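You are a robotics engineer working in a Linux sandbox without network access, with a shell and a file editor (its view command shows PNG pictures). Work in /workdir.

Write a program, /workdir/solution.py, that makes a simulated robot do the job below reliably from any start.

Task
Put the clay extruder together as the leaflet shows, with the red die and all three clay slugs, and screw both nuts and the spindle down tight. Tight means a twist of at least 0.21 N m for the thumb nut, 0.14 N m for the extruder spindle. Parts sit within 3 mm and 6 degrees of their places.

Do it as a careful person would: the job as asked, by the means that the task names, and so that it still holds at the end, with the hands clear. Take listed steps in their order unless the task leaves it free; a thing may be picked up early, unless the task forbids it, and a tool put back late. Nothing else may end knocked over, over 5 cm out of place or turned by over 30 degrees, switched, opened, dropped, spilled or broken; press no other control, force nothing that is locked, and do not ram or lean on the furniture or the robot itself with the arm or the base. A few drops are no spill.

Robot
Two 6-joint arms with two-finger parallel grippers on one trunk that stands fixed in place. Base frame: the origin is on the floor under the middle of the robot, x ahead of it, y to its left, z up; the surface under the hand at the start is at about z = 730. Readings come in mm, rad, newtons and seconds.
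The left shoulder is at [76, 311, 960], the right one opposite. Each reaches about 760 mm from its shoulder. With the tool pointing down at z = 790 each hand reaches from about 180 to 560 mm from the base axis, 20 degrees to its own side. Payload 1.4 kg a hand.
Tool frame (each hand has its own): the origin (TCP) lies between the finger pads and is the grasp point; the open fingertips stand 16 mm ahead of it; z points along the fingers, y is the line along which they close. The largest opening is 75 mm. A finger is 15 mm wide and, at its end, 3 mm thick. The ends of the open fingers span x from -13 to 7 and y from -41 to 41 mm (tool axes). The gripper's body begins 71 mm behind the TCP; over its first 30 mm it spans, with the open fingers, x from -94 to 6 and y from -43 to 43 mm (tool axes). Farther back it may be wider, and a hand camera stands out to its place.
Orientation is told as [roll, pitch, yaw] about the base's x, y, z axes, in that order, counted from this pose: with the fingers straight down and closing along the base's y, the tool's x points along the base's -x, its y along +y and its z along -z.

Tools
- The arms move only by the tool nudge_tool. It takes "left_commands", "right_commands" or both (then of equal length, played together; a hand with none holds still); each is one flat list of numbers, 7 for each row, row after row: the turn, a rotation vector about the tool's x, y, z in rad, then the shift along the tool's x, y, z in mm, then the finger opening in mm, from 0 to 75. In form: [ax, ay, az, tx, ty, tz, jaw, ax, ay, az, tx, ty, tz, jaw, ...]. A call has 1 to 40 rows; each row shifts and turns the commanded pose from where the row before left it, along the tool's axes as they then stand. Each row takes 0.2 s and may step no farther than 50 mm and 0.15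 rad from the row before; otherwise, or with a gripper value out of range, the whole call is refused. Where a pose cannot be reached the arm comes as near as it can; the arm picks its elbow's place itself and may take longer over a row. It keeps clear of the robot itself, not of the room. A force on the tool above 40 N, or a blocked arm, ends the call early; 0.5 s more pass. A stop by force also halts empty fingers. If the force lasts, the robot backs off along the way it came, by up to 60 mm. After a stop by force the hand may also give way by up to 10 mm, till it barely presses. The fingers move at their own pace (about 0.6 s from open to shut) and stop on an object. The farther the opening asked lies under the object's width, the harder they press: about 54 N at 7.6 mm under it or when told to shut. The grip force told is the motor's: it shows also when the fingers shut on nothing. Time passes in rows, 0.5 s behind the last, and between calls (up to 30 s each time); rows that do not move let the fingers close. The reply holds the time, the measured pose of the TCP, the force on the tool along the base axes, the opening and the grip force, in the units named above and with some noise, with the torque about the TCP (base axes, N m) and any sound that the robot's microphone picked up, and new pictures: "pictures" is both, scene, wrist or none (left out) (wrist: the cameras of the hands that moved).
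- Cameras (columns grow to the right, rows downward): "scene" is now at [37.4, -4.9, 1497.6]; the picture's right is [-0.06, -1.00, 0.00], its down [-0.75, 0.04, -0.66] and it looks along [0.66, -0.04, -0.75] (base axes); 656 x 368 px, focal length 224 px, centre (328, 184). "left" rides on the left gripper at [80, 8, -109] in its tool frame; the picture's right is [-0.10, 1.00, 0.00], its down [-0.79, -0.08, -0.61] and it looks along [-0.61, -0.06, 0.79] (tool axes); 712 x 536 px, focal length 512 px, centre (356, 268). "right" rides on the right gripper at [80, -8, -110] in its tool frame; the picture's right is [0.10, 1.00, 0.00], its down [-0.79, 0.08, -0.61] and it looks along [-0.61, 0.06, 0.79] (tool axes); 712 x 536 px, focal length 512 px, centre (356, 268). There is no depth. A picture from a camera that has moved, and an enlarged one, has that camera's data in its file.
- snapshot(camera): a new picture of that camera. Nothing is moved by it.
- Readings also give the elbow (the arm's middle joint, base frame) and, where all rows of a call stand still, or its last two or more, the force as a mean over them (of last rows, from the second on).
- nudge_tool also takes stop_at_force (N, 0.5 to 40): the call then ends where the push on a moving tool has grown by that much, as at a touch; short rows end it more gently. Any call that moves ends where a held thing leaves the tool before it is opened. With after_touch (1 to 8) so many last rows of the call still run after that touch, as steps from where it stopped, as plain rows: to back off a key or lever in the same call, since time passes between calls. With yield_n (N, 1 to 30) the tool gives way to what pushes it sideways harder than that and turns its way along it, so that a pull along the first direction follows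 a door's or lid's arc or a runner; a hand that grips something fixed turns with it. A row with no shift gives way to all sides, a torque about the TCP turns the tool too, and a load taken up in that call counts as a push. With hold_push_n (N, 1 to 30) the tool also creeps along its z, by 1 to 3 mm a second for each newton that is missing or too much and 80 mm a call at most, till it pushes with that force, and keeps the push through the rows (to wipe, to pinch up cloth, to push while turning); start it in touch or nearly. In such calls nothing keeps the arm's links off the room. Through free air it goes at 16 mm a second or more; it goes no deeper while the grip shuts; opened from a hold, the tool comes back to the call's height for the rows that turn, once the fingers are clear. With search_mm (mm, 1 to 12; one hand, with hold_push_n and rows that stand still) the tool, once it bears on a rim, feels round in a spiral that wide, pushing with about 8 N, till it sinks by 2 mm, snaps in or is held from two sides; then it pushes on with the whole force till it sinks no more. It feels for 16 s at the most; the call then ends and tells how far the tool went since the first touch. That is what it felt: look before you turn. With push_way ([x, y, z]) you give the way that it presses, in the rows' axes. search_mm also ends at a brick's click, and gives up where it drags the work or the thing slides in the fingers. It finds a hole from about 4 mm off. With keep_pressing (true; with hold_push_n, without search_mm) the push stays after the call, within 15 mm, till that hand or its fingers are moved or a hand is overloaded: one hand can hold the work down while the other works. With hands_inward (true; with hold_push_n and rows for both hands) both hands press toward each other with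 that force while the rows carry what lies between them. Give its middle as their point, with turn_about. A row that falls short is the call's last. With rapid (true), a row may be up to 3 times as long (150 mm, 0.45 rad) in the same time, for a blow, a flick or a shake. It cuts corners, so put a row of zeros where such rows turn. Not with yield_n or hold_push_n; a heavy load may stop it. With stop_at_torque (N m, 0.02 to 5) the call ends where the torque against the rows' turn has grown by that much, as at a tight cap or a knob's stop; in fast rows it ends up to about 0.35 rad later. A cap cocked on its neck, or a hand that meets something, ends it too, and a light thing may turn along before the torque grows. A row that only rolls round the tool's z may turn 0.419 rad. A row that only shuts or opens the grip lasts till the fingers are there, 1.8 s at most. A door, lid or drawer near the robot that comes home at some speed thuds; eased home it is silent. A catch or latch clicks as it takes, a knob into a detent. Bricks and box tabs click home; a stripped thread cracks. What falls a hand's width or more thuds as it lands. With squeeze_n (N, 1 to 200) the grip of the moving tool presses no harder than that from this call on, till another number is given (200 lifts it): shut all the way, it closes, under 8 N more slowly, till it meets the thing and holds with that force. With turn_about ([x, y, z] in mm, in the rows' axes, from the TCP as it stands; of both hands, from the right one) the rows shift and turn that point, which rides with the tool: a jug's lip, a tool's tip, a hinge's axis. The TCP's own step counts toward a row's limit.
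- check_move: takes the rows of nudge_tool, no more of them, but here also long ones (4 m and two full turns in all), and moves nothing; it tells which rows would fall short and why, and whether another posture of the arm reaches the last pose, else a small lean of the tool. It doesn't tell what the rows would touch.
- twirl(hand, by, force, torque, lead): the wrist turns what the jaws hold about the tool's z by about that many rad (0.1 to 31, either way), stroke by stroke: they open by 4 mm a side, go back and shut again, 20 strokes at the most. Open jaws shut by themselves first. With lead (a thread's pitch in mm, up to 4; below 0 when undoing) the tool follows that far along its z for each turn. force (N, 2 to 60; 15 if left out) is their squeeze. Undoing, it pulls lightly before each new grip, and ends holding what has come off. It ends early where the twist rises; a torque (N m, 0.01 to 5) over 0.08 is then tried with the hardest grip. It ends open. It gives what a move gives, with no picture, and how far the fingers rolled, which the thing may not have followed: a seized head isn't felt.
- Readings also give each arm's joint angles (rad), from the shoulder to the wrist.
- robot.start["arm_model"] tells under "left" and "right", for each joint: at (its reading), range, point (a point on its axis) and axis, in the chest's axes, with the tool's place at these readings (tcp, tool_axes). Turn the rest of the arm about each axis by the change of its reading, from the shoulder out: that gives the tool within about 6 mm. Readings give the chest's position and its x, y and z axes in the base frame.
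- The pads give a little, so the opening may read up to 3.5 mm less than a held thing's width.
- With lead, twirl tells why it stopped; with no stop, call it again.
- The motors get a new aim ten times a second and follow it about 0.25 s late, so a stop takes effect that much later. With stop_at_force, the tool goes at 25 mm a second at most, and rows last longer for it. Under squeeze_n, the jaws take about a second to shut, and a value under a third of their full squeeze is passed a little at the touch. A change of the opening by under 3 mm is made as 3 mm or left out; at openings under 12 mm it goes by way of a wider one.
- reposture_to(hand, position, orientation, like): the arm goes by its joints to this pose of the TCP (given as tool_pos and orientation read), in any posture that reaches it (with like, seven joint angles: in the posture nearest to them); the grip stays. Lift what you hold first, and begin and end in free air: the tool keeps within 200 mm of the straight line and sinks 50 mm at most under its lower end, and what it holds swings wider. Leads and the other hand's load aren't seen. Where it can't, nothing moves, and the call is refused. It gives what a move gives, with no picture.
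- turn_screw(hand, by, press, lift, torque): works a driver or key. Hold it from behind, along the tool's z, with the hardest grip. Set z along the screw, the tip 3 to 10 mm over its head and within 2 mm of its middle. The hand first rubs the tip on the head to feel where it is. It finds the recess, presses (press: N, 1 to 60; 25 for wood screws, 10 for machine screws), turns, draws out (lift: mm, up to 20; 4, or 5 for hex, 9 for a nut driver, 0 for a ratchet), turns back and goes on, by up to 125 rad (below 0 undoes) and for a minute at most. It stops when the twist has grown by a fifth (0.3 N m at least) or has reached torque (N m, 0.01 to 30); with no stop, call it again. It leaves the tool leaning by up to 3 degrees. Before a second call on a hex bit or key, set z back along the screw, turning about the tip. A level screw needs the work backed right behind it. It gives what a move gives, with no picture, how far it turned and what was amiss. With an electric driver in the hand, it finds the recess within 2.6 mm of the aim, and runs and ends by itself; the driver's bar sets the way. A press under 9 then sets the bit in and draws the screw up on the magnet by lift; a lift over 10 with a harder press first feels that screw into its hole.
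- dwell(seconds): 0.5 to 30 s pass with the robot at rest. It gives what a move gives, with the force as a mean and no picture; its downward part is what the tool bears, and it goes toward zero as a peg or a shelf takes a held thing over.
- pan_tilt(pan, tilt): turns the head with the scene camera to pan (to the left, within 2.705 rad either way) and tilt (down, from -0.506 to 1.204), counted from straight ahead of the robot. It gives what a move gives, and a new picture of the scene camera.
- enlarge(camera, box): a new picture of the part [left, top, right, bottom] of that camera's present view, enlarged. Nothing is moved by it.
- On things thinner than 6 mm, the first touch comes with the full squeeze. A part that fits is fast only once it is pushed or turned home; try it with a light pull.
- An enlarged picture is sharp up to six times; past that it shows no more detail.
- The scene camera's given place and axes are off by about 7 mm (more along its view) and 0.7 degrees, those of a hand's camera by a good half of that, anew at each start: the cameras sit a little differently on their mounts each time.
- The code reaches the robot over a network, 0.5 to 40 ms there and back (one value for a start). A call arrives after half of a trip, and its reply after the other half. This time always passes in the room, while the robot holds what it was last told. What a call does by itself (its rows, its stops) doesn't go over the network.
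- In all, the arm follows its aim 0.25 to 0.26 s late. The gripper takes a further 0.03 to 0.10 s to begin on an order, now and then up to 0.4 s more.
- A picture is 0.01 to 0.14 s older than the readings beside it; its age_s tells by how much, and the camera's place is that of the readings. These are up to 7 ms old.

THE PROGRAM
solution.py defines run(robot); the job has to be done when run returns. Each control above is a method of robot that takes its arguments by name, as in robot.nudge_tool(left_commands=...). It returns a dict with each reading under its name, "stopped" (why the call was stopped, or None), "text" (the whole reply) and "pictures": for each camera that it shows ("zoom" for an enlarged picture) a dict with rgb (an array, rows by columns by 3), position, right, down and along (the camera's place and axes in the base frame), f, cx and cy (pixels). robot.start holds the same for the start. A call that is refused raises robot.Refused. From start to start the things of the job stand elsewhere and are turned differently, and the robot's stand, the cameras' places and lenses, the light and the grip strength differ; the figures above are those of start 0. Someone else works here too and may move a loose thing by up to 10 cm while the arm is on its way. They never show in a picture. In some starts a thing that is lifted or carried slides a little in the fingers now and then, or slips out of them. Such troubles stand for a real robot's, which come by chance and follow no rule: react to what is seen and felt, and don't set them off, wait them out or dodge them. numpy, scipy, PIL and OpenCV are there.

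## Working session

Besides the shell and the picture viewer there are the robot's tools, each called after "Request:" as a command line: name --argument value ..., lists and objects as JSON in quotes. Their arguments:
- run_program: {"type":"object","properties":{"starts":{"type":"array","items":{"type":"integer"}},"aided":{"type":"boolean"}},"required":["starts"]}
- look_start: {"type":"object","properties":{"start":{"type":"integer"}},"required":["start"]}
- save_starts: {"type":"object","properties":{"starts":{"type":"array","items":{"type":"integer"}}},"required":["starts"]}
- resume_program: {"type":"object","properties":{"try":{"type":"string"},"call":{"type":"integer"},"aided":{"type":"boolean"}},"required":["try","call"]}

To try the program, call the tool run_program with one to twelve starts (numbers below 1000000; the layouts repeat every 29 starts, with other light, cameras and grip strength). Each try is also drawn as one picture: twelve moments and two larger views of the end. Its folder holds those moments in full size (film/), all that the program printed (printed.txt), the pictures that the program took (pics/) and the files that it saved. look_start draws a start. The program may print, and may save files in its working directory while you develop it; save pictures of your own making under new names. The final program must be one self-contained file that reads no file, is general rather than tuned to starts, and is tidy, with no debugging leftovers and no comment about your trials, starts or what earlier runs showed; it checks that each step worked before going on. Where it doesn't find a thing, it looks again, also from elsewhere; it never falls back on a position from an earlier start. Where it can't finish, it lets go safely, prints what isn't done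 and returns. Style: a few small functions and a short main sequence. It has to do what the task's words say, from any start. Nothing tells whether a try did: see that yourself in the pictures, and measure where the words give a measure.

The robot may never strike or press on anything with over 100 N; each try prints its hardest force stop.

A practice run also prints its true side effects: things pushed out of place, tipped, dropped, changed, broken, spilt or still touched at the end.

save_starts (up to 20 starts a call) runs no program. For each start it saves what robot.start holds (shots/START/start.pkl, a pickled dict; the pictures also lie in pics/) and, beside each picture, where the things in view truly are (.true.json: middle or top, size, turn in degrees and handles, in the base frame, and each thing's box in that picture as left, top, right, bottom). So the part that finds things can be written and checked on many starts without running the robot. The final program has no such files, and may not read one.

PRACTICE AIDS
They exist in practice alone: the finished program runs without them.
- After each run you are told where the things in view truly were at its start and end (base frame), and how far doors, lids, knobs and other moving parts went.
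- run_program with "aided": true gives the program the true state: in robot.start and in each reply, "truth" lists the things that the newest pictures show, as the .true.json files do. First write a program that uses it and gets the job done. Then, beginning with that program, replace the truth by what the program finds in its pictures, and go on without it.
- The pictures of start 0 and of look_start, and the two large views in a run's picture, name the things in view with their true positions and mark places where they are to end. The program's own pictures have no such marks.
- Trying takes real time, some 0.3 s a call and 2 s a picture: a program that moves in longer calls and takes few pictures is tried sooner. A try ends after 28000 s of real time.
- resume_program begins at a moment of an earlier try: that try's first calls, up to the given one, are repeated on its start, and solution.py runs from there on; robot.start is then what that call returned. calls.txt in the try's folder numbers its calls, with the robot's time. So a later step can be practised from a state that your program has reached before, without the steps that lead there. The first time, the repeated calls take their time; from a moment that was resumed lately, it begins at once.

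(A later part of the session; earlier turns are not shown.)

View /tmp/m.png

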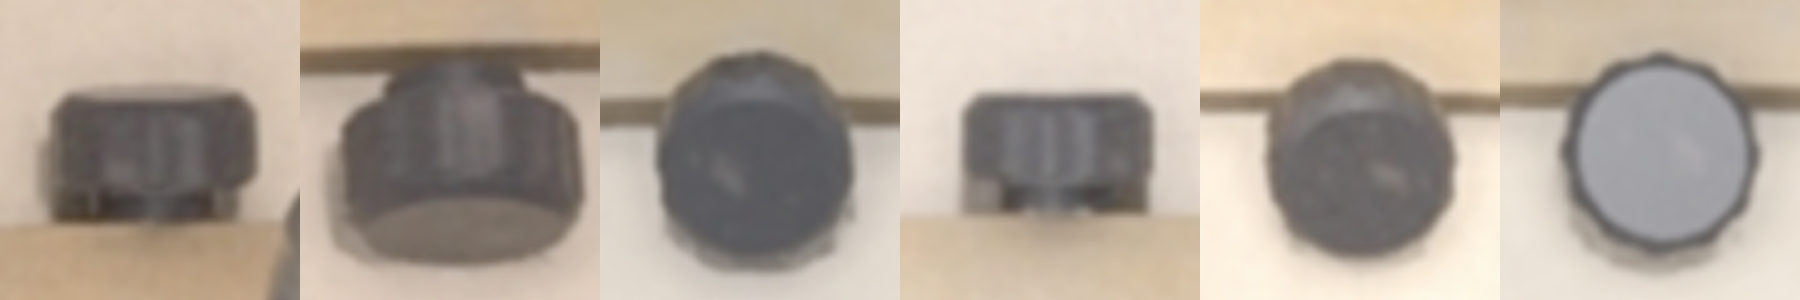

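```bash
cd /workdir && wc -l src/*.py dev/*.py tools/* && cat src/geom.py src/kin.py
```

```text
   243 src/arm.py
   112 src/calib.py
   277 src/geom.py
   195 src/job.py
    51 src/kin.py
    57 src/plan.py
    96 src/screw.py
   186 src/survey.py
   198 src/vision.py
    77 dev/common.py
     8 dev/exp1.py
    22 dev/exp10.py
    10 dev/exp11.py
     7 dev/exp12.py
    15 dev/exp2.py
    22 dev/exp3.py
    21 dev/exp4.py
    24 dev/exp5.py
    52 dev/exp6.py
    24 dev/exp7.py
    31 dev/exp8.py
    36 dev/exp9.py
    22 dev/feas.py
    21 dev/feas2.py
     8 dev/offline.py
    28 dev/scenes.py
    27 dev/tsurvey.py
    50 tools/P.pkl
    19 tools/allscenes.py
    11 tools/build.py
    61 tools/cal_0.pkl
   131 tools/cal_14.pkl
    32 tools/calib_data.py
    18 tools/cmd.py
    18 tools/dims.py
    70 tools/dims2.py
    58 tools/dims3.py
    28 tools/dims4.py
    21 tools/dv.py
    33 tools/errmodel.py
    49 tools/errmodel2.py
    42 tools/fingers.py
     3 tools/lg.sh
     8 tools/ls_truth.py
    13 tools/mont.py
     1 tools/ts.sh
  2536 total
import collections
import functools
import itertools

import cv2
import numpy as np
from scipy.spatial import ConvexHull
from scipy.spatial.transform import Rotation

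X, Y, Z = np.eye(3)
DEG = np.pi / 180


class Trouble(Exception):
    """A step did not work."""


# ---------------------------------------------------------------- poses (4 x 4 matrices; mm, rad)

def norm(v):
    return np.linalg.norm(v, axis=-1)


def unit(v):
    return v / np.maximum(norm(v), 1e-9)[..., None]


def rot(vector):
    return Rotation.from_rotvec(np.reshape(vector, (-1, 3))).as_matrix().reshape(np.shape(vector) + (3,))


def rotvec(matrix):
    return Rotation.from_matrix(np.reshape(matrix, (-1, 3, 3))).as_rotvec().reshape(np.shape(matrix)[:-1])


def pose(place=(0, 0, 0), axes=np.eye(3)):
    """One pose, or a stack of them from stacks of places and axes."""
    T = np.zeros(np.broadcast_shapes(np.shape(place)[:-1], np.shape(axes)[:-2]) + (4, 4))
    T[..., :3, :3], T[..., :3, 3], T[..., 3, 3] = axes, place, 1
    return T


def inv(T):
    return np.linalg.inv(T)


def apply(T, points):
    if T.ndim == 2:
        return np.asarray(points) @ T[:3, :3].T + T[:3, 3]
    return points @ T[..., :3, :3].swapaxes(-1, -2) + T[..., None, :3, 3]


def shifted(T, by):
    return pose(by) @ T


def motion(step, pivot=np.zeros(3)):
    """The motion that turns by step[3:] about the pivot and shifts by step[:3]."""
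    R = rot(step[..., 3:])
    return pose(pivot + step[..., :3] - R @ pivot, R)


def gap(A, B):
    """The shift and the turn that take pose A to pose B."""
    return np.concatenate([B[..., :3, 3] - A[..., :3, 3], rotvec(B[..., :3, :3] @ A[..., :3, :3].swapaxes(-1, -2))], -1)


def between(A, B, share):
    return motion(np.multiply.outer(share, gap(A, B)), A[:3, 3]) @ A


def swing(a, b):
    """The shortest turn that takes direction a to direction b."""
    return rot(unit(np.cross(a, b)) * np.arccos(np.clip(unit(a) @ unit(b), -1, 1)))


def turn(axis, angle, place=(0, 0, 0)):
    return pose(place, rot(np.multiply.outer(angle, axis)))


def tilt(T):
    return np.arccos(np.clip(T[2, 2], -1, 1))


def heading(v):
    return np.arctan2(v[..., 1], v[..., 0])


# ---------------------------------------------------------------- shapes

class Solid:
    """An upright box (size is a pair) or cylinder (size is its diameter), with bevels, bores or six flutes."""

    def __init__(self, size, low, high, x=0.0, bevel=(0, 0), bore=0.0, mouth=0.0, bores_at=(0.0,), flutes=0.0):
        self.half, self.low, self.high, self.x, self.flutes = np.array(size) / 2, low, high, x, flutes
        self.bevel, self.bore, self.mouth, self.bores_at = bevel, bore / 2, mouth, bores_at if bore else ()

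    def distance(self, p):
        x, y = p[..., 0] - self.x, p[..., 1]
        side = np.maximum(abs(x) - self.half[0], abs(y) - self.half[1]) if self.half.ndim else np.hypot(x, y) - self.half
        if self.flutes:
            side = side + self.flutes * np.sin(3 * np.arctan2(y, x)) ** 2
        below, above = self.low - p[..., 2], p[..., 2] - self.high
        d = np.maximum(np.maximum(side, below), above)
        d = np.maximum(d, (side + np.maximum(below + self.bevel[0], above + self.bevel[1])) * 0.7071)
        for at in self.bores_at:
            inside = self.bore - np.hypot(x - at, y)
            d = np.maximum(d, np.maximum(inside, (inside + self.mouth + above) * 0.7071))
        return d

    def ring(self, half, at, inset, z):
        if np.ndim(half):
            corners = (half - inset) * [[1, 1], [-1, 1], [-1, -1], [1, -1]]
        else:
            a = np.linspace(0, 2 * np.pi, 48 if half > 9 else 24, endpoint=False)[:, None]
            corners = (half - inset - self.flutes * np.sin(3 * a) ** 2) * np.c_[np.cos(a), np.sin(a)]
        return np.insert(corners + [self.x + at, 0], 2, z, axis=1)

    def edges(self):
        """For each edge: its two ends and the normals of the two faces that meet there."""
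        under, over = self.bevel
        walls = [(self.half, 0, 1, [(under, self.low), (0, self.low + under), (0, self.high - over), (over, self.high)])]
        walls += [(self.bore, at, -1, [(-self.mouth, self.high), (0, self.high - self.mouth), (0, self.low)]) for at in self.bores_at]
        rows = []
        for half, at, way, profile in walls:
            rings = np.array([self.ring(half, at, inset, z) for inset, z in dict.fromkeys(profile)])
            after = np.roll(rings, -1, axis=1)
            faces = unit(np.cross(after[:-1] - rings[:-1], rings[1:] - rings[:-1]))
            lid = np.broadcast_to(way * Z, rings[:1].shape)
            rows.append(np.stack([rings, after, np.r_[-lid, faces], np.r_[faces, lid]], 2))
            if way > 0:
                rows.append(np.stack([rings[:-1], rings[1:], np.roll(faces, 1, axis=1), faces], 2))
        return np.concatenate([r.reshape(-1, 4, 3) for r in rows])


class Hull:
    """The convex solid round some corner points."""

    def __init__(self, corners):
        self.hull = ConvexHull(corners)
        self.planes = np.unique(self.hull.equations.round(5), axis=0)

    def distance(self, p):
        return (p @ self.planes[:, :3].T + self.planes[:, 3]).max(-1)

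    def edges(self):
        h = self.hull
        return np.array([[*h.points[np.delete(h.simplices[i], k)], h.equations[i, :3], h.equations[j, :3]]
                         for i, around in enumerate(h.neighbors) for k, j in enumerate(around)
                         if i < j and h.equations[i, :3] @ h.equations[j, :3] < 0.9999])


class Shape:
    """Solids joined into one body, with sample points along its edges."""

    def __init__(self, *solids, spacing=3.0, shaded=0.0):
        """Edges lower than shaded drown in the shadow of a body that stands on something."""
        self.solids, self.shaded = solids, shaded
        edges = np.concatenate([s.edges() for s in solids])
        length = norm(edges[:, 1] - edges[:, 0])
        count = np.maximum(np.round(length / spacing).astype(int), 1)
        along = np.concatenate([(np.arange(n) + 0.5) / n for n in count])[:, None]
        a, b, face1, face2 = np.repeat(edges, count, axis=0).transpose(1, 0, 2)
        points = a + along * (b - a)
        bare = np.minimum(self.distance(points + 0.4 * face1 - 0.1 * face2),
                          self.distance(points + 0.4 * face2 - 0.1 * face1)) > 0
        self.points, self.tangents, self.face1, self.face2, self.lengths = (
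            v[bare] for v in (points, unit(b - a), face1, face2, np.repeat(length / count, count)))
        self.bend = np.arccos(np.clip((self.face1 * self.face2).sum(1), -1, 1))
        self.middle = (points.min(0) + points.max(0)) / 2
        self.radius = norm(points - self.middle).max()
        self.spacing = spacing

    def balls(self):
        """Centres and radii of balls that fill the body out to its edges."""
        step = 2 * self.spacing
        rim = self.points[np.unique(np.round(self.points / step), axis=0, return_index=True)[1]]
        grid = np.stack(np.meshgrid(*map(np.arange, self.points.min(0), self.points.max(0), [step / 2] * 3)), -1).reshape(-1, 3)
        depth = -self.distance(grid)
        inner, free = [], depth > 0
        while free.any():
            inner.append(np.argmax(depth * free))
            free &= norm(grid - grid[inner[-1]]) > max(0.8 * depth[inner[-1]], step)
        return np.r_[rim, grid[inner]], np.r_[np.zeros(len(rim)), depth[inner]]

    def distance(self, p):
        return np.min([s.distance(p) for s in self.solids], axis=0)

    def hides(self, points, eye, depth=0.15):
        """Which points lie behind this body as seen from the eye (all in its own axes)."""
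        ray = unit(eye - points)
        nearest = ((self.middle - points) * ray).sum(1)
        miss = norm(points + nearest[:, None] * ray - self.middle)
        t, end = np.maximum(nearest - self.radius, 0), np.minimum(nearest + self.radius, norm(eye - points) - 20)
        hidden = np.zeros(len(points), bool)
        live = np.flatnonzero((miss < self.radius) & (t < end))
        while len(live):
            d = self.distance(points[live] + t[live, None] * ray[live])
            hidden[live] = d < -depth
            t[live] += np.maximum(d, 1.0)
            live = live[~hidden[live] & (t[live] < end[live])]
        return hidden


class Thing:
    """A shape at a pose."""

    def __init__(self, kind, T, shape=None, resting=True):
        self.kind, self.pose, self.shape, self.resting = kind, T, shape or SHAPES[kind], resting

    def at(self, T):
        return Thing(self.kind, T, self.shape, self.resting)

    def in_the_air(self):
        return Thing(self.kind, self.pose, self.shape, False)

    @property
    def middle(self):
        return apply(self.pose, self.shape.middle)

    @property
    def points(self):
        return apply(self.pose, self.shape.points)

    def distance(self, points):
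        return self.shape.distance(apply(inv(self.pose), points))

    def hides(self, points, eye, depth=0.15):
        back = inv(self.pose)
        return self.shape.hides(apply(back, points), apply(back, eye), depth)


# ---------------------------------------------------------------- the parts and the robot's hand

TABLE_Z = 730.0
BOARD_THICKNESS = 12.0
POST_X = 56.0


def stand_half(side):
    x = side * POST_X
    return [Solid((27, 31), 12, 55.7, x), Solid((16, 25.8), 45.7, 55.7, side * 38), Solid(15, 55.7, 160, x),
            Solid(7.8, 160, 182, x), Solid(6.7, 182, 184, x, bevel=(0, 0.7))]


SHAPES = {
    "board": Shape(Solid((660, 220), 0, BOARD_THICKNESS), spacing=8, shaded=1),
    "table": Shape(Solid((900, 1600), -30, 0), spacing=200),
    "leaflet": Shape(Hull([(x, y, z) for x, z in ((0, 0), (186, 265), (193, 0)) for y in (-211, 211)]),
                     Hull([(0.7 * z + x, y, z) for x in (-1, 1) for y in (-155, -51) for z in (9, 63)]), spacing=12),
    "holder": Shape(Solid(44, 0, 34, bore=13.5, mouth=1.5), shaded=1),
    "stand": Shape(Solid((155.6, 103.4), 0, 12), Solid(70, 45, 53, bore=33.8), Solid(70, 53, 57, bore=47, mouth=1),
                   *stand_half(-1), *stand_half(1), shaded=3),
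    "die": Shape(Solid(46, 0, 14, bevel=(1.2, 1.2)), shaded=2),
    "barrel": Shape(Solid(55, 0, 10, bore=47), Solid(55, 10, 84, bore=40, mouth=1.9), shaded=2),
    "slug": Shape(Solid(38, 0, 22, bevel=(1.1, 1.1)), shaded=2),
    "piston": Shape(Solid(39, 0, 10, bevel=(1, 1)), Solid(22, 10, 23, bevel=(0, 1)), shaded=1.5),
    "yoke": Shape(Solid((144, 29.8), 0.2, 13.9, bore=9.3, bores_at=(-POST_X, POST_X)),
                  Solid(26, 13.9, 20, bore=13.2, mouth=1.2), shaded=1),
    "nut": Shape(Solid(19.6, 0, 4.7), Solid(29.7, 4.7, 19, bevel=(0.9, 1.8)), shaded=4),
    "spindle": Shape(Solid(9.9, 0, 15, bevel=(1, 0)), Solid(11.9, 15, 85.5), Solid(45.7, 85.5, 101, bevel=(0.7, 3), flutes=2.75)),
}
SHAPES["green die"] = SHAPES["yellow die"] = SHAPES["die"]

FINGER_SECTIONS = [(15.5, -6.5, 3), (-12.6, -28.5, 7.4), (-36, -52, 17), (-45, -68, 21), (-51, -88, 24), (-60, -88, 24)]  # z, far x, thickness


def finger(side):
    return Shape(*(Hull([(x, side * y, z) for z, far, thick in pair for x in (far, 7.2) for y in (0, thick)])
                   for pair in zip(FINGER_SECTIONS, FINGER_SECTIONS[1:])), spacing=5)


FINGERS = {side: finger(side) for side in (-1, 1)}
PALM = Shape(Solid((101, 86), -88, -62, -43.5), Solid((24, 30), -108, -88, -82), Solid(60, -170, -88, -44), spacing=6)
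CAMERA = Shape(Hull(apply(turn(Y, -38 * DEG, (86, 0, -117)), list(itertools.product((-10, 10), (-19, 19), (-10, 10))))),
               Solid((90, 26), -122, -112, 30), spacing=4)
from geom import *


# ---------------------------------------------------------------- the arm's kinematics

DOWN = np.diag([-1.0, 1.0, -1.0])
JOINT_LOW = np.array([-2.583, -1.536, 0.30, -1.536, 0.035, -2.059])
JOINT_HIGH = np.array([3.019, 2.059, 3.054, 1.536, 3.107, 2.059])
WRIST_TO_TOOL = pose((-44, 0, -166.3), DOWN)
UPPER_ARM = Shape(Solid((76, 76), -70, 305), spacing=10)
FOREARM = Shape(Hull([(x, y, z + rise) for x, rise in ((-40, 0), (60, 55), (280, 60)) for y in (-40, 40) for z in (-38, 38)]), spacing=10)
WRIST = Shape(Solid((70, 70), -110, 30), Solid((60, 64), -106, -42, 55), spacing=8)
TRUNK = Thing("robot", np.eye(4), Shape(Solid((330, 840), 600, 1000), spacing=100))


def shoulder(side):
    return np.array([60.0, 300.0 * side, 960.0])


def links(side, q):
    """The poses of upper arm, forearm, wrist and tool at these joint angles."""
    q = np.moveaxis(q, -1, 0)
    upper = turn(Z, q[0], shoulder(side)) @ turn(Y, q[1], (20, 0, 0))
    fore = upper @ turn(Y, q[2] - np.pi / 2, (0, 0, 264))
    wrist = fore @ turn(Y, q[3] - np.pi / 2, (245, 0, 60))
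    return upper, fore, wrist, wrist @ turn(X, np.pi / 2 - q[4], (0, 0, -74)) @ turn(Z, -q[5]) @ WRIST_TO_TOOL


def joints_for(side, tool):
    """The joint angles for a tool pose; out of reach, the elbow's angle falls below its limit."""
    hand = tool @ inv(WRIST_TO_TOOL)
    x, y, z = np.moveaxis(hand[..., :3, 3] - shoulder(side), -1, 0)
    swivel = np.arctan2(y, x)
    M = turn(Z, -swivel) @ hand
    pitch = np.arctan2(M[..., 0, 2], M[..., 2, 2])
    out, up = np.hypot(x, y) - 20 + 74 * np.sin(pitch), z + 74 * np.cos(pitch)
    span, upper, fore = np.hypot(out, up), 264, np.hypot(245, 60)
    lift = np.arctan2(out, up) - np.arccos(np.clip((upper ** 2 + span ** 2 - fore ** 2) / (2 * upper * span), -1, 1))
    elbow = np.arctan2(60, 245) + np.arccos(np.clip((span ** 2 - upper ** 2 - fore ** 2) / (2 * upper * fore), -1, 1))
    return np.stack([swivel, lift, elbow, pitch + np.pi - lift - elbow, np.arccos(np.clip(-M[..., 1, 2], -1, 1)),
                     -np.arctan2(M[..., 1, 0], M[..., 1, 1])], -1)


def joint_room(q):
    """How far the joints are from their limits (rad); the elbow needs more, as the arm goes weak when stretched."""
    return np.minimum((q - JOINT_LOW) * [1, 1, 0.4, 1, 1, 1], JOINT_HIGH - q).min(-1)


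def hand_parts(tool, opening):
    """The shapes of a hand, with their poses."""
    return [(FINGERS[side], tool @ pose((0, side * opening / 2, 0))) for side in (-1, 1)] + [(PALM, tool), (CAMERA, tool)]
```

```bash
cd /workdir && cat src/vision.py
```

```text
from geom import *


# ---------------------------------------------------------------- fitting shapes to pictures

OPPONENTS = np.array([[1 / 3, 1.6, -1], [1 / 3, 0, 2], [1 / 3, -1.6, -1]], np.float32)  # RGB to light, red-blue, green-purple
Fit = collections.namedtuple("Fit", "move score firmness")


class Sight:
    """A camera with the lens of a picture, at a pose, with the robot's parts that may stand in its view."""

    def __init__(self, picture, T, blockers):
        self.f, self.centre = picture["f"], np.array([picture["cx"], picture["cy"]]) - 0.5
        self.size, self.pose, self.blockers = np.array(picture["rgb"].shape[1::-1]), T, blockers

    @property
    def eye(self):
        return self.pose[:3, 3]

    def project(self, points):
        q = apply(inv(self.pose), points)
        return self.f * q[..., :2] / np.maximum(q[..., 2:], 1) + self.centre

    def frames(self, points, border=3):
        pixels = self.project(points)
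        return ((pixels >= border) & (pixels < self.size - border)).all(-1)

    def box(self, points, margin):
        """The part of the picture that holds the points, with a margin in mm."""
        pixels, margin = self.project(points), margin * self.f / norm(points.mean(0) - self.eye)
        low = np.clip(pixels.min(0) - margin, 0, self.size - 40)
        return [int(v) for v in (*low, *np.clip(pixels.max(0) + margin, low + 40, self.size))]

    def move(self, by):
        self.pose, self.blockers = by @ self.pose, [t.at(by @ t.pose) for t in self.blockers]


class View(Sight):
    """A picture, with the head or arm that took it and how that stood."""

    def __init__(self, picture, owner, stance, blockers):
        super().__init__(picture, owner.camera_at(stance, owner.errors), blockers)
        self.owner, self.stance, self.edge_maps = owner, stance, {}
        self.smooth = cv2.GaussianBlur(picture["rgb"].astype(np.float32) + 14, (0, 0), 0.8)
        self.colours = np.log(self.smooth) @ OPPONENTS

    def edge_map(self, blur):
        """Each pixel's edge strength (0 to 1), as a vector at twice the angle of the edge's normal."""
        if blur not in self.edge_maps:
            image = cv2.GaussianBlur(self.colours, (0, 0), 0.5 * blur)
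            gx, gy = (cv2.Sobel(image, cv2.CV_32F, *d) * (0.09 * blur) for d in ((1, 0), (0, 1)))
            xx, xy, yy = ((a * b) @ np.ones(3, np.float32) for a, b in ((gx, gx), (gx, gy), (gy, gy)))
            field = np.dstack([xx - yy, 2 * xy]) / (xx + yy + 0.001)[..., None]
            self.edge_maps[blur] = cv2.GaussianBlur(field, (0, 0), 0.6 * blur)
        return self.edge_maps[blur]


def told_pose(picture):
    return pose(picture["position"], rot(rotvec(np.c_[picture["right"], picture["down"], picture["along"]])))


def exposed_like(image, sample):
    """The image, made as bright as a smaller picture of the same things."""
    return image * np.median((sample + 1.0) / (cv2.resize(image, sample.shape[1::-1], interpolation=cv2.INTER_AREA) + 1.0)).astype(np.float32)


def lookup(image, pixels, border=cv2.BORDER_CONSTANT):
    return cv2.remap(image, pixels.astype(np.float32), None, cv2.INTER_LINEAR, borderMode=border)


def unhidden(points, eye, things, depth=0.15):
    seen = np.ones(len(points), bool)
    for thing in things:
        seen[seen] = ~thing.hides(points[seen], eye, depth)
    return seen


def outline(thing, eye, bevels=0.0):
    """The edges of a thing that face the eye: points, directions and weights. Blunt creases get the weight bevels."""
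    shape, T = thing.shape, thing.pose
    sight = apply(inv(T), eye) - shape.points
    front1, front2 = (sight * shape.face1).sum(1) > 0, (sight * shape.face2).sum(1) > 0
    weights = shape.lengths * np.where(front1 != front2, 1.0, front1 * np.select([shape.bend > 70 * DEG, shape.bend > 40 * DEG], [0.4, bevels]))
    if thing.resting:
        weights = weights * np.where(shape.points[:, 2] < shape.shaded, 0.1, 1.0)
    i = np.flatnonzero(weights)
    return apply(T, shape.points[i]), shape.tangents[i] @ T[:3, :3].T, weights[i]


def visible_edges(view, things, others, bevels=0.0):
    points, tangents, weights = (np.concatenate(v) for v in zip(*(outline(t, view.eye, bevels) for t in things)))
    seen = view.frames(points)
    seen[seen] = unhidden(points[seen], view.eye, things)
    seen[seen] = unhidden(points[seen], view.eye, others)
    seen[seen] = unhidden(points[seen], view.eye, view.blockers, depth=-0.1)
    return points[seen], tangents[seen], weights[seen]


def edge_normals(view, points, tangents):
    along = unit(view.project(points + 0.5 * tangents) - view.project(points))
    return np.stack([-along[..., 1], along[..., 0]], -1)


def edge_support(view, pixels, normals, blur):
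    """For stacks of edge points: how strong an edge of the right direction the picture has at each."""
    doubled = np.stack([normals[..., 0] ** 2 - normals[..., 1] ** 2, 2 * normals[..., 0] * normals[..., 1]], -1)
    return (lookup(view.edge_map(blur), pixels) * doubled).sum(-1)


def nearest_edges(view, points, normals, reach):
    """How far along its normal each point's best edge lies (pixels), and how clear that edge is (0 to 1)."""
    steps = np.arange(-reach - 1, reach + 1.01, 0.5)
    across = view.project(points)[:, None] + steps[:, None] * normals[:, None]
    along = normals[:, None, ::-1] * [1.5, -1.5]
    profile = sum(lookup(view.smooth, across + k * along, cv2.BORDER_REPLICATE) for k in (-1, 0, 1)) / 3
    rise = profile[:, 2:] - profile[:, :-2]
    contrast, slope = norm(rise / profile[:, 1:-1] @ OPPONENTS), norm(rise @ OPPONENTS)
    before, here, after = slope[:, :-2], slope[:, 1:-1], slope[:, 2:]
    merit = ((here >= before) & (here >= after)) * np.sqrt(contrast[:, 1:-1]) * np.exp(-(steps[2:-2] / reach) ** 2)
    best = np.arange(len(points)), merit.argmax(1)
    fine = 0.25 * (before - after)[best] / np.minimum((before - 2 * here + after)[best], -1e-6)
    return steps[2:-2][best[1]] + np.clip(fine, -0.25, 0.25), np.minimum(contrast[:, 1:-1][best] / 0.05, 1) * (merit[best] > 0)


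def rough_guesses(edges, spread, pivot, count=3):
    """A random search for the motions (in units of the spread) that best lay the edges on the pictures."""
    rng, samples, sways = np.random.default_rng(0), [], []
    for view, (points, tangents, weights) in edges:
        i = rng.choice(len(points), 160, p=weights / weights.sum())
        normals = edge_normals(view, points[i], tangents[i])
        samples.append((view, points[i], normals, np.sqrt(weights.sum())))
        sways.append(edge_slopes(view, points[i], normals, pivot) @ spread)
    sways = np.concatenate(sways)
    stiffness = sways.T @ sways / len(sways)
    guesses = rng.normal(size=(4000, 6)) * 1.2
    for blur in [b for b in (10, 6, 6, 4, 4, 2.5, 2.5) if b < 3 + np.sqrt(np.trace(stiffness))]:
        moves = motion(guesses @ spread.T, pivot)
        merit = sum(share * edge_support(view, view.project(apply(moves, points)), normals, blur).mean(1)
                    for view, points, normals, share in samples) / sum(s[3] for s in samples)
        ranked = guesses[np.argsort(0.004 * (guesses ** 2).sum(1) - merit)[:400]]
        best = []
        while len(ranked) and len(best) < 25:
            best.append(ranked[0])
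            ranked = ranked[(((ranked - ranked[0]) @ stiffness) * (ranked - ranked[0])).sum(1) > (0.4 * blur) ** 2]
        scatter = np.linalg.cholesky(np.linalg.inv(stiffness / (0.3 * blur) ** 2 + 4 * np.eye(6)))
        guesses = np.r_[best, np.repeat(best, 40, axis=0) + rng.normal(size=(40 * len(best), 6)) @ scatter.T]
    return best[:count]


def edge_slopes(view, points, normals, pivot):
    """Pixels that each edge point moves along its normal, for each mm and rad of a motion."""
    q = apply(inv(view.pose), points)
    slope = np.c_[normals, -(normals * q[:, :2]).sum(1) / q[:, 2]] * view.f / q[:, 2:] @ view.pose[:3, :3].T
    return np.c_[slope, np.cross(points - pivot, slope)]


def polish(edges, spread, pivot, guess, reaches):
    """Robust least squares on the edges near a guess: the better guess, the share of edges that fit, their firmness."""
    for reach in reaches:
        move, rows = motion(spread @ guess, pivot), []
        for view, (points, tangents, weights) in edges:
            points = apply(move, points)
            normals = edge_normals(view, points, tangents @ move[:3, :3].T)
            noise = np.hypot(0.45, 0.2 * view.f / norm(points - view.eye))
            offsets, clear = nearest_edges(view, points, normals, np.ceil(reach * noise.mean()))
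            rows.append((edge_slopes(view, points, normals, pivot) / noise[:, None], offsets / noise, clear, weights))
        plain, offsets, clear, weights = (np.concatenate(v) for v in zip(*rows))
        slopes, step = plain @ spread, np.zeros(6)
        for _ in range(4):
            trust = weights / 10 * clear / (1 + ((offsets - slopes @ step) / (0.4 * reach)) ** 2) ** 2
            step = np.linalg.solve(slopes.T @ (slopes * trust[:, None]) + np.eye(6), slopes.T @ (trust * offsets) - guess)
        guess = guess + step
    score = np.average(clear * np.exp(-0.25 * (offsets - slopes @ step) ** 2), weights=weights)
    return guess, score, plain.T @ (plain * trust[:, None])


def fit(views, things, spread, others=(), pivot=None, edges_of=visible_edges, guessing=True):
    """Finds the motion that lays the things' edges on the pictures. The spread's six columns are likely motions."""
    pivot = things[0].middle if pivot is None else pivot

    def edges_at(guess):
        move = motion(spread @ guess, pivot)
        found = [(v, edges_of(v, [t.at(move @ t.pose) for t in things], others)) for v in views]
        return [(v, (apply(inv(move), p), d @ move[:3, :3], w)) for v, (p, d, w) in found if w.sum() > 15]

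    edges = edges_at(np.zeros(6))
    if not edges:
        return Fit(np.eye(4), 0.0, np.zeros((6, 6)))
    tries = [polish(edges, spread, pivot, guess, (6, 4)) for guess in [np.zeros(6)] + (rough_guesses(edges, spread, pivot) if guessing else [])]
    guess = max(tries, key=lambda t: t[1] - 0.004 * t[0] @ t[0])[0]
    guess, score, firmness = polish(edges_at(guess) or edges, spread, pivot, guess, (5, 4, 3, 3))
    return Fit(motion(spread @ guess, pivot), score, firmness)


def spread_of(shift, turn, axes=np.eye(3)):
    """A spread from mm along and degrees about the given axes."""
    return np.kron(np.eye(2), axes) * np.r_[np.broadcast_to(shift, 3), np.broadcast_to(turn, 3) * DEG]
```

```bash
cd /workdir && cat src/arm.py src/calib.py
```

```text
from kin import *
from vision import *


# ---------------------------------------------------------------- the robot and what it knows of the room

OPEN = 75.0
TRAVEL = np.array([450.0, 450, 350, 220, 220, 130])  # about how far the hand moves for a rad of each joint


class World:
    """The robot's newest readings and the things around it."""

    def __init__(self, robot):
        self.robot, self.readings, self.things = robot, robot.start, []
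        self.rng = np.random.default_rng(0)
        self.head, self.arms = Head(self), [Arm(self, "left", 1), Arm(self, "right", -1)]

    def call(self, control, **arguments):
        reply = getattr(self.robot, control)(**arguments)
        if "left_tool_pos" in reply:
            self.readings = reply
        return reply

    def one(self, kind):
        return next(t for t in self.things if t.kind == kind)

    def robot_parts(self, without=None):
        return [part for arm in self.arms if arm is not without for part in arm.parts(arm.q)]

    def picture(self, camera, box):
        if box:
            return self.call("enlarge", camera=camera, box=box)["pictures"]["zoom"]
        return self.call("snapshot", camera=camera)["pictures"][camera]


def clearance(parts, things, count, enough=60.0):
    """The least gap between the parts (shapes, each with a stack of count poses) and the things."""
    gaps = np.full(count, enough)
    for shape, poses in parts:
        middles = apply(poses, shape.middle[None])[:, 0]
        for thing in things:
            near = np.flatnonzero(thing.distance(middles) - shape.radius < np.where(gaps < -5, -np.inf, gaps))
            if len(near):
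                centres, radii = shape.balls
                distance = thing.shape.distance(apply(inv(thing.pose) @ poses[near], centres))
                gaps[near] = np.minimum(gaps[near], (distance - radii).min(1))
    return gaps


class Head:
    """The scene camera."""
    ERRORS = np.r_[7, 7, 9, np.full(3, 0.7 * DEG)]

    def __init__(self, world):
        self.world, self.errors, self.lens = world, np.zeros(6), world.readings["pictures"]["scene"]

    def camera_at(self, told, errors):
        return told @ motion(errors * self.ERRORS)

    def sight(self):
        return Sight(self.lens, self.camera_at(told_pose(self.lens), self.errors), self.world.robot_parts())

    def view(self, points=None, margin=10):
        """A picture of everything, or a close one of some points."""
        picture = self.world.picture("scene", points is not None and self.sight().box(points, margin))
        return View(picture, self, told_pose(picture), self.world.robot_parts())

    def mosaic(self, points):
        """One sharp picture of a wide area, pieced together from enlargements."""
        sight = self.sight()
        tile, (low, high) = sight.size // 4, np.reshape(sight.box(points, 0), (2, 2))
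        counts = -((low - high) // tile)
        corner = np.clip((low + high - counts * tile) // 2, 0, sight.size - counts * tile)
        boxes = [corner + tile * [[i, j], [i + 1, j + 1]] for j in range(counts[1]) for i in range(counts[0])]
        pictures = [self.world.picture("scene", box.ravel().tolist()) for box in boxes]
        tiles = [exposed_like(p["rgb"], self.lens["rgb"][top:bottom, left:right]) for p, ((left, top), (right, bottom)) in zip(pictures, boxes)]
        picture = dict(pictures[0], rgb=np.vstack([np.hstack(row) for row in np.split(np.array(tiles), counts[1])]))
        log('PICTURE', self.world.robot.keep(picture))
        return View(picture, self, told_pose(picture), self.world.robot_parts())


class Arm:
    """One arm. Its poses are true ones: the errors of its base, joints and hand are allowed for."""
    ERRORS = np.r_[4, 4, 4, np.array([0.7, 1, 0.7, 1, 1, 1, 2, 2, 3]) * DEG, 2, 2, 2, np.full(3, DEG)]

    def __init__(self, world, name, side):
        self.world, self.name, self.side, self.errors, self.load = world, name, side, np.zeros(18), None
        self.lens, self.jaw, self.aim = world.readings["pictures"][name], min(self.opening, OPEN), self.told
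        self.mount = inv(self.told) @ told_pose(self.lens)

    @property
    def other(self):
        return next(arm for arm in self.world.arms if arm is not self)

    @property
    def held(self):
        return self.load.at(self.tool @ self.load.pose)

    def reading(self, what):
        return np.array(self.world.readings[f"{self.name}_{what}"], float)

    @property
    def opening(self):
        return float(self.reading("opening"))

    @property
    def told(self):
        return pose(self.reading("tool_pos"), Rotation.from_euler("xyz", self.reading("orientation")).as_matrix() @ DOWN)

    @property
    def q(self):
        return joints_for(self.side, self.told)

    @property
    def tool(self):
        return self.links_at(self.q)[3]

    @property
    def aimed(self):
        return self.links_at(joints_for(self.side, self.aim))[3]

    def corrections(self, errors=None):
        e = (self.errors if errors is None else errors) * self.ERRORS
        return motion(e[..., :6], shoulder(self.side)), e[..., 6:12], motion(e[..., 12:])

    def links_at(self, q, errors=None):
        base, offsets, tip = self.corrections(errors)
        upper, fore, wrist, tool = links(self.side, q + offsets)
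        return base @ upper, base @ fore, base @ wrist, base @ tool @ tip

    def joints(self, tool):
        base, offsets, tip = self.corrections()
        return joints_for(self.side, inv(base) @ tool @ inv(tip)) - offsets

    def camera_at(self, q, errors=None):
        return self.links_at(q, errors)[3] @ self.mount

    def parts(self, q):
        *limbs, tool = self.links_at(q)
        return [Thing("robot", T, shape) for shape, T in [*zip((UPPER_ARM, FOREARM, WRIST), limbs), *hand_parts(tool, self.opening)]]

    def sight(self, q):
        return Sight(self.lens, self.camera_at(q), self.parts(q) + self.world.robot_parts(without=self))

    def view(self, points=None, margin=10):
        """A picture of everything, or a close one of some points."""
        picture = self.world.picture(self.name, points is not None and self.sight(self.q).box(points, margin))
        return View(picture, self, self.q, self.world.robot_parts())

    def clearance(self, q, opening=None, load=None, ignore=(), enough=60.0):
        """For a stack of joint angles: the least gap to the things and to the rest of the robot."""
        upper, fore, wrist, tool = self.links_at(q)
        hand = hand_parts(tool, self.opening if opening is None else opening) + ([(load.shape, tool @ load.pose)] if load else [])
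        things = [TRUNK] + [t for t in self.world.things if t not in ignore]
        if self.other not in ignore:
            things += self.other.parts(self.other.q) + ([self.other.held] if self.other.load else [])
        own = [(shape, inv(upper) @ T) for shape, T in hand]
        return np.minimum(clearance(hand + [(WRIST, wrist), (FOREARM, fore)], things, len(q), enough),
                          clearance(own, [Thing("robot", np.eye(4), UPPER_ARM)], len(q), enough))

    def drive(self, path, touching=False, **options):
        """Plays one row for each of these joint angles. Tells whether all rows were played.

        A free hand counts from where it stands, which takes up the sag of the joints; one that touches
        something counts from its last aim, so that its push doesn't pile up."""
        aims = np.r_[[self.aim if touching else self.told], links(self.side, np.asarray(path))[3]]
        while norm(gap(*aims[:2])[3:]) > 0.149:
            aims = np.insert(aims, 1, between(*aims[:2], 0.5), axis=0)
        steps = inv(aims[:-1]) @ aims[1:]
        rows = np.insert(np.c_[rotvec(steps[:, :3, :3]), steps[:, :3, 3]], 6, self.jaw, axis=1)
        for first in range(0, len(rows), 40):
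            reply = self.world.call("nudge_tool", **{f"{self.name}_commands": rows[first:first + 40].ravel().tolist()}, **options)
            if reply["stopped"] or "out of reach" in reply["text"]:
                self.aim = self.told
                return False
        self.aim = aims[-1]
        return True

    def glide(self, target, pace=12.0, touching=False, **options):
        """Goes straight to the target, by pace mm a row."""
        start = self.aimed if touching else self.tool
        step = gap(start, target)
        count = int(max(norm(step[:3]), 200 * norm(step[3:])) / pace) + 1
        path = self.joints(between(start, target, np.arange(1, count + 1) / count))
        if joint_room(path).min() < -0.02:
            raise Trouble("the hand can't get there")
        return self.drive(path, touching, **options)

    def settle(self, target, within=0.6):
        """Takes up what the soft joints have left of a move."""
        for _ in range(4):
            miss = gap(self.tool, target)
            if max(norm(miss[:3]), 70 * norm(miss[3:])) < within:
                break
            self.glide(target)

    def set_jaw(self, opening, **options):
        self.jaw = float(np.clip(opening, 0, OPEN))
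        self.world.call("nudge_tool", **{f"{self.name}_commands": [0.0] * 6 + [self.jaw]}, **options)

    def route(self, goal, margin):
        """Corners of a way to these joint angles that keeps the margin, as far as its ends allow."""
        ends = np.array([self.q, goal])
        end_gaps = self.clearance(ends, load=self.load) - 1

        def advance(a, b):
            """How far the straight way from a to b is free, and whether it is so all along."""
            q = np.linspace(a, b, int(norm((b - a) * TRAVEL) / 12) + 2)
            wanted = np.minimum((end_gaps + 0.1 * norm((q[:, None] - ends) * TRAVEL)).min(1), margin - 1)
            blocked = np.flatnonzero(self.clearance(q[1:], load=self.load, enough=margin) < wanted[1:])
            return (q[max(blocked[0] - 2, 0)], False) if len(blocked) else (b, True)

        def grow(tree, toward):
            branch = min(tree, key=lambda branch: norm((branch[-1] - toward) * TRAVEL))
            reached, whole = advance(branch[-1], toward)
            tree.append(branch + [reached])
            return whole

        rng, count, trees = self.world.rng, 500, ([[ends[0]]], [[ends[1]]])
        bases = self.links_at(np.linspace(*ends, 5)[rng.choice([0, 0, 1, 2, 3, 4, 4], count)])[3]
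        moves = rng.normal([-40, 0, 90], [60, 50, 60], (count, 3)) * rng.uniform(0.2, 1.5, (count, 1))
        vias = self.joints(pose(moves) @ bases @ pose(axes=rot(rng.normal(size=(count, 3)) * 0.2)))
        for turn_, via in enumerate([goal, *vias[joint_room(vias) > 0.05]]):
            grow(trees[turn_ % 2], via)
            if grow(trees[1 - turn_ % 2], trees[turn_ % 2][-1][-1]):
                corners, rest = [ends[0]], trees[0][-1][1:-1] + trees[1][-1][::-1]
                while rest:
                    far = next((i for i in range(len(rest) - 1, 0, -1) if advance(corners[-1], rest[i])[1]), 0)
                    corners, rest = corners + [rest[far]], rest[far + 1:]
                return corners
        raise Trouble("there is no free way for the arm")

    def travel(self, goal, margin=20.0):
        """Goes round the things to these joint angles."""
        corners, path = self.route(goal, margin), []
        for a, b in zip(corners, corners[1:]):
            tools = links(self.side, np.linspace(a, b, 11))[3]
            steps = gap(tools[:-1], tools[1:])
            count = int(10 * max(norm(steps[:, :3]).max() / 30, norm(steps[:, 3:]).max() / 0.12)) + 1
            path += [*np.linspace(a, b, count + 1)[1:], b]
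        if not self.drive(path):
            raise Trouble("the arm was stopped on its way")
from arm import *


# ---------------------------------------------------------------- learning the errors of arms and cameras

FINGER_OUTLINE = np.array([[7.34, 23.08, -50.59], [7.11, 7.39, -12.63], [6.65, 2.74, 15.46], [5.77, 0.16, 15.19],
                           [-6.65, -0.26, 12.93], [-40.87, 1.49, -27.26]])
PLAY = spread_of(0.7, 0.15)  # what no model of the errors tells


def fit_mount(arm, views):
    """Finds where the camera sits on the hand, from the outline of the wide open fingers in its pictures."""
    corners = np.array([(FINGER_OUTLINE + [0, OPEN / 2, 0]) * [1, side, 1] for side in (-1, 1)])
    sides = np.diff(corners, axis=1)[:, :, None].repeat(10, axis=2)
    points = (corners[:, :-1, None] + sides * np.linspace(0.12, 0.88, 10)[:, None]).reshape(-1, 3)
    sides = sides.reshape(-1, 3)
    for view in views:
        view.pose = arm.mount
    found = fit(views, [Thing("robot", np.eye(4), PALM)], spread_of([3, 2, 5], 0.5, arm.mount[:3, :3]), pivot=arm.mount[:3, 3],
                edges_of=lambda view, hand, _: (apply(hand[0].pose, points), unit(sides), norm(sides) / 5))
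    if found.score < 0.4:
        raise Trouble(f"the {arm.name} camera doesn't see its fingers")
    arm.mount = inv(found.move) @ arm.mount


class Calibration:
    """One least-squares problem for the errors of head and arms and for the poses of the stand and the board."""

    def __init__(self, world):
        self.world, self.sightings = world, []
        self.anchors = {thing: (thing.at(thing.pose), spread_of([8, 8, slack], [slack / 2, slack / 2, 2]))
                        for thing, slack in ((world.one("stand"), 1.0), (world.one("board"), 0.1))}
        sizes = {owner: len(owner.errors) for owner in (world.head, *world.arms)} | dict.fromkeys(self.anchors, 6)
        self.slots = {key: slice(end - size, end) for (key, size), end in zip(sizes.items(), np.cumsum(list(sizes.values())))}
        self.x, self.doubt = np.zeros(sum(sizes.values())), np.eye(sum(sizes.values()))

    def anchor_pose(self, thing, x):
        first, spread = self.anchors[thing]
        return motion(x[..., self.slots[thing]] @ spread.T, first.middle) @ first.pose

    def seen_as(self, owner, stance, thing, x):
        """The middle of an anchor in a camera's axes, for (a stack of) values of the unknowns."""
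        return inv(owner.camera_at(stance, x[..., self.slots[owner]])) @ self.anchor_pose(thing, x) @ pose(thing.shape.middle)

    def likely_motions(self, owner, stance, thing):
        """How far off an anchor may appear in a picture."""
        camera = owner.camera_at(stance, owner.errors)
        moves = gap(thing.pose @ pose(thing.shape.middle), camera @ self.seen_as(owner, stance, thing, self.x + self.doubt))
        return np.linalg.cholesky(moves.T @ moves + 2 * PLAY ** 2)

    def add(self, view):
        """Learns from a picture. Tells whether it showed the stand."""
        for thing in self.anchors:
            view.pose = view.owner.camera_at(view.stance, view.owner.errors)
            others = [t for t in self.world.things if t is not thing]
            found = fit([view], [thing], self.likely_motions(view.owner, view.stance, thing), others)
            if found.score < 0.45:
                return thing.kind != "stand"
            firmness = found.firmness @ inv(np.eye(6) + PLAY ** 2 @ found.firmness) + 1e-6 * np.eye(6)
            measured = found.move @ thing.pose @ pose(thing.shape.middle)
            self.sightings.append((view.owner, view.stance, thing, view.pose, measured, np.linalg.cholesky(firmness)))
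            self.solve()
        return True

    def misses(self, x):
        return np.stack([gap(measured, camera @ self.seen_as(owner, stance, thing, x)) @ weight
                         for owner, stance, thing, camera, measured, weight in self.sightings], -2)

    def solve(self):
        count = len(self.x)
        for round_ in range(4):
            misses = self.misses(self.x + 1e-4 * np.eye(count + 1, count, -1))
            misses *= (1 + (round_ > 0) * norm(misses[0]) ** 2 / 20)[:, None] ** -0.5
            slopes = (misses[1:] - misses[0]).reshape(count, -1) * 1e4
            covariance = inv(slopes @ slopes.T + np.eye(count))
            self.x = self.x - covariance @ (slopes @ misses[0].ravel() + self.x)
        self.doubt = np.linalg.cholesky(covariance).T
        for key, slot in self.slots.items():
            if key in self.anchors:
                key.pose = self.anchor_pose(key, self.x)
            else:
                key.errors = self.x[slot]


def viewpoints(arm, target, near, far, margin, count=1500):
    """Joint angles, drawn at random, at which the hand is clear of things and its camera has the target in view."""
    rng = arm.world.rng
    toward = heading(target - shoulder(arm.side))
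    axes = (turn(Z, toward + rng.normal(0, 0.8, count)) @ turn(Y, -rng.uniform(-0.1, 1.4, count))
            @ turn(X, rng.normal(0, 0.15, count)) @ pose(axes=DOWN))
    sight = unit(np.c_[rng.uniform(-0.15, 0.15, count), rng.uniform(-0.25, 0.05, count), np.ones(count)])
    in_tool = apply(arm.mount, sight * rng.uniform(near, far, (count, 1)))
    q = arm.joints(pose(target) @ axes @ pose(-in_tool))
    q = q[joint_room(q) > 0.12]
    return q[arm.clearance(q, OPEN, enough=margin) >= margin]


def calibrate(calibration, arm, pictures=7):
    """Takes pictures of the stand from the postures that the arm is least sure of."""
    stand = arm.world.one("stand")
    choices, views, good = list(viewpoints(arm, stand.middle, 270, 430, 45, 400))[:80], [], 0
    while choices and len(views) < 2 * pictures and good < pictures:
        worth = [np.log(np.diag(calibration.likely_motions(arm, q, stand))).sum() - norm((q - arm.q) * TRAVEL) / 250 for q in choices]
        arm.travel(choices.pop(np.argmax(worth)), margin=40)
        views.append(arm.view())
        if len(views) == 2:
            fit_mount(arm, views)
            good += calibration.add(views[0])
        if len(views) >= 2:
            good += calibration.add(views[-1])
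    if good < pictures - 2:
        raise Trouble(f"the {arm.name} camera doesn't find the stand")
```

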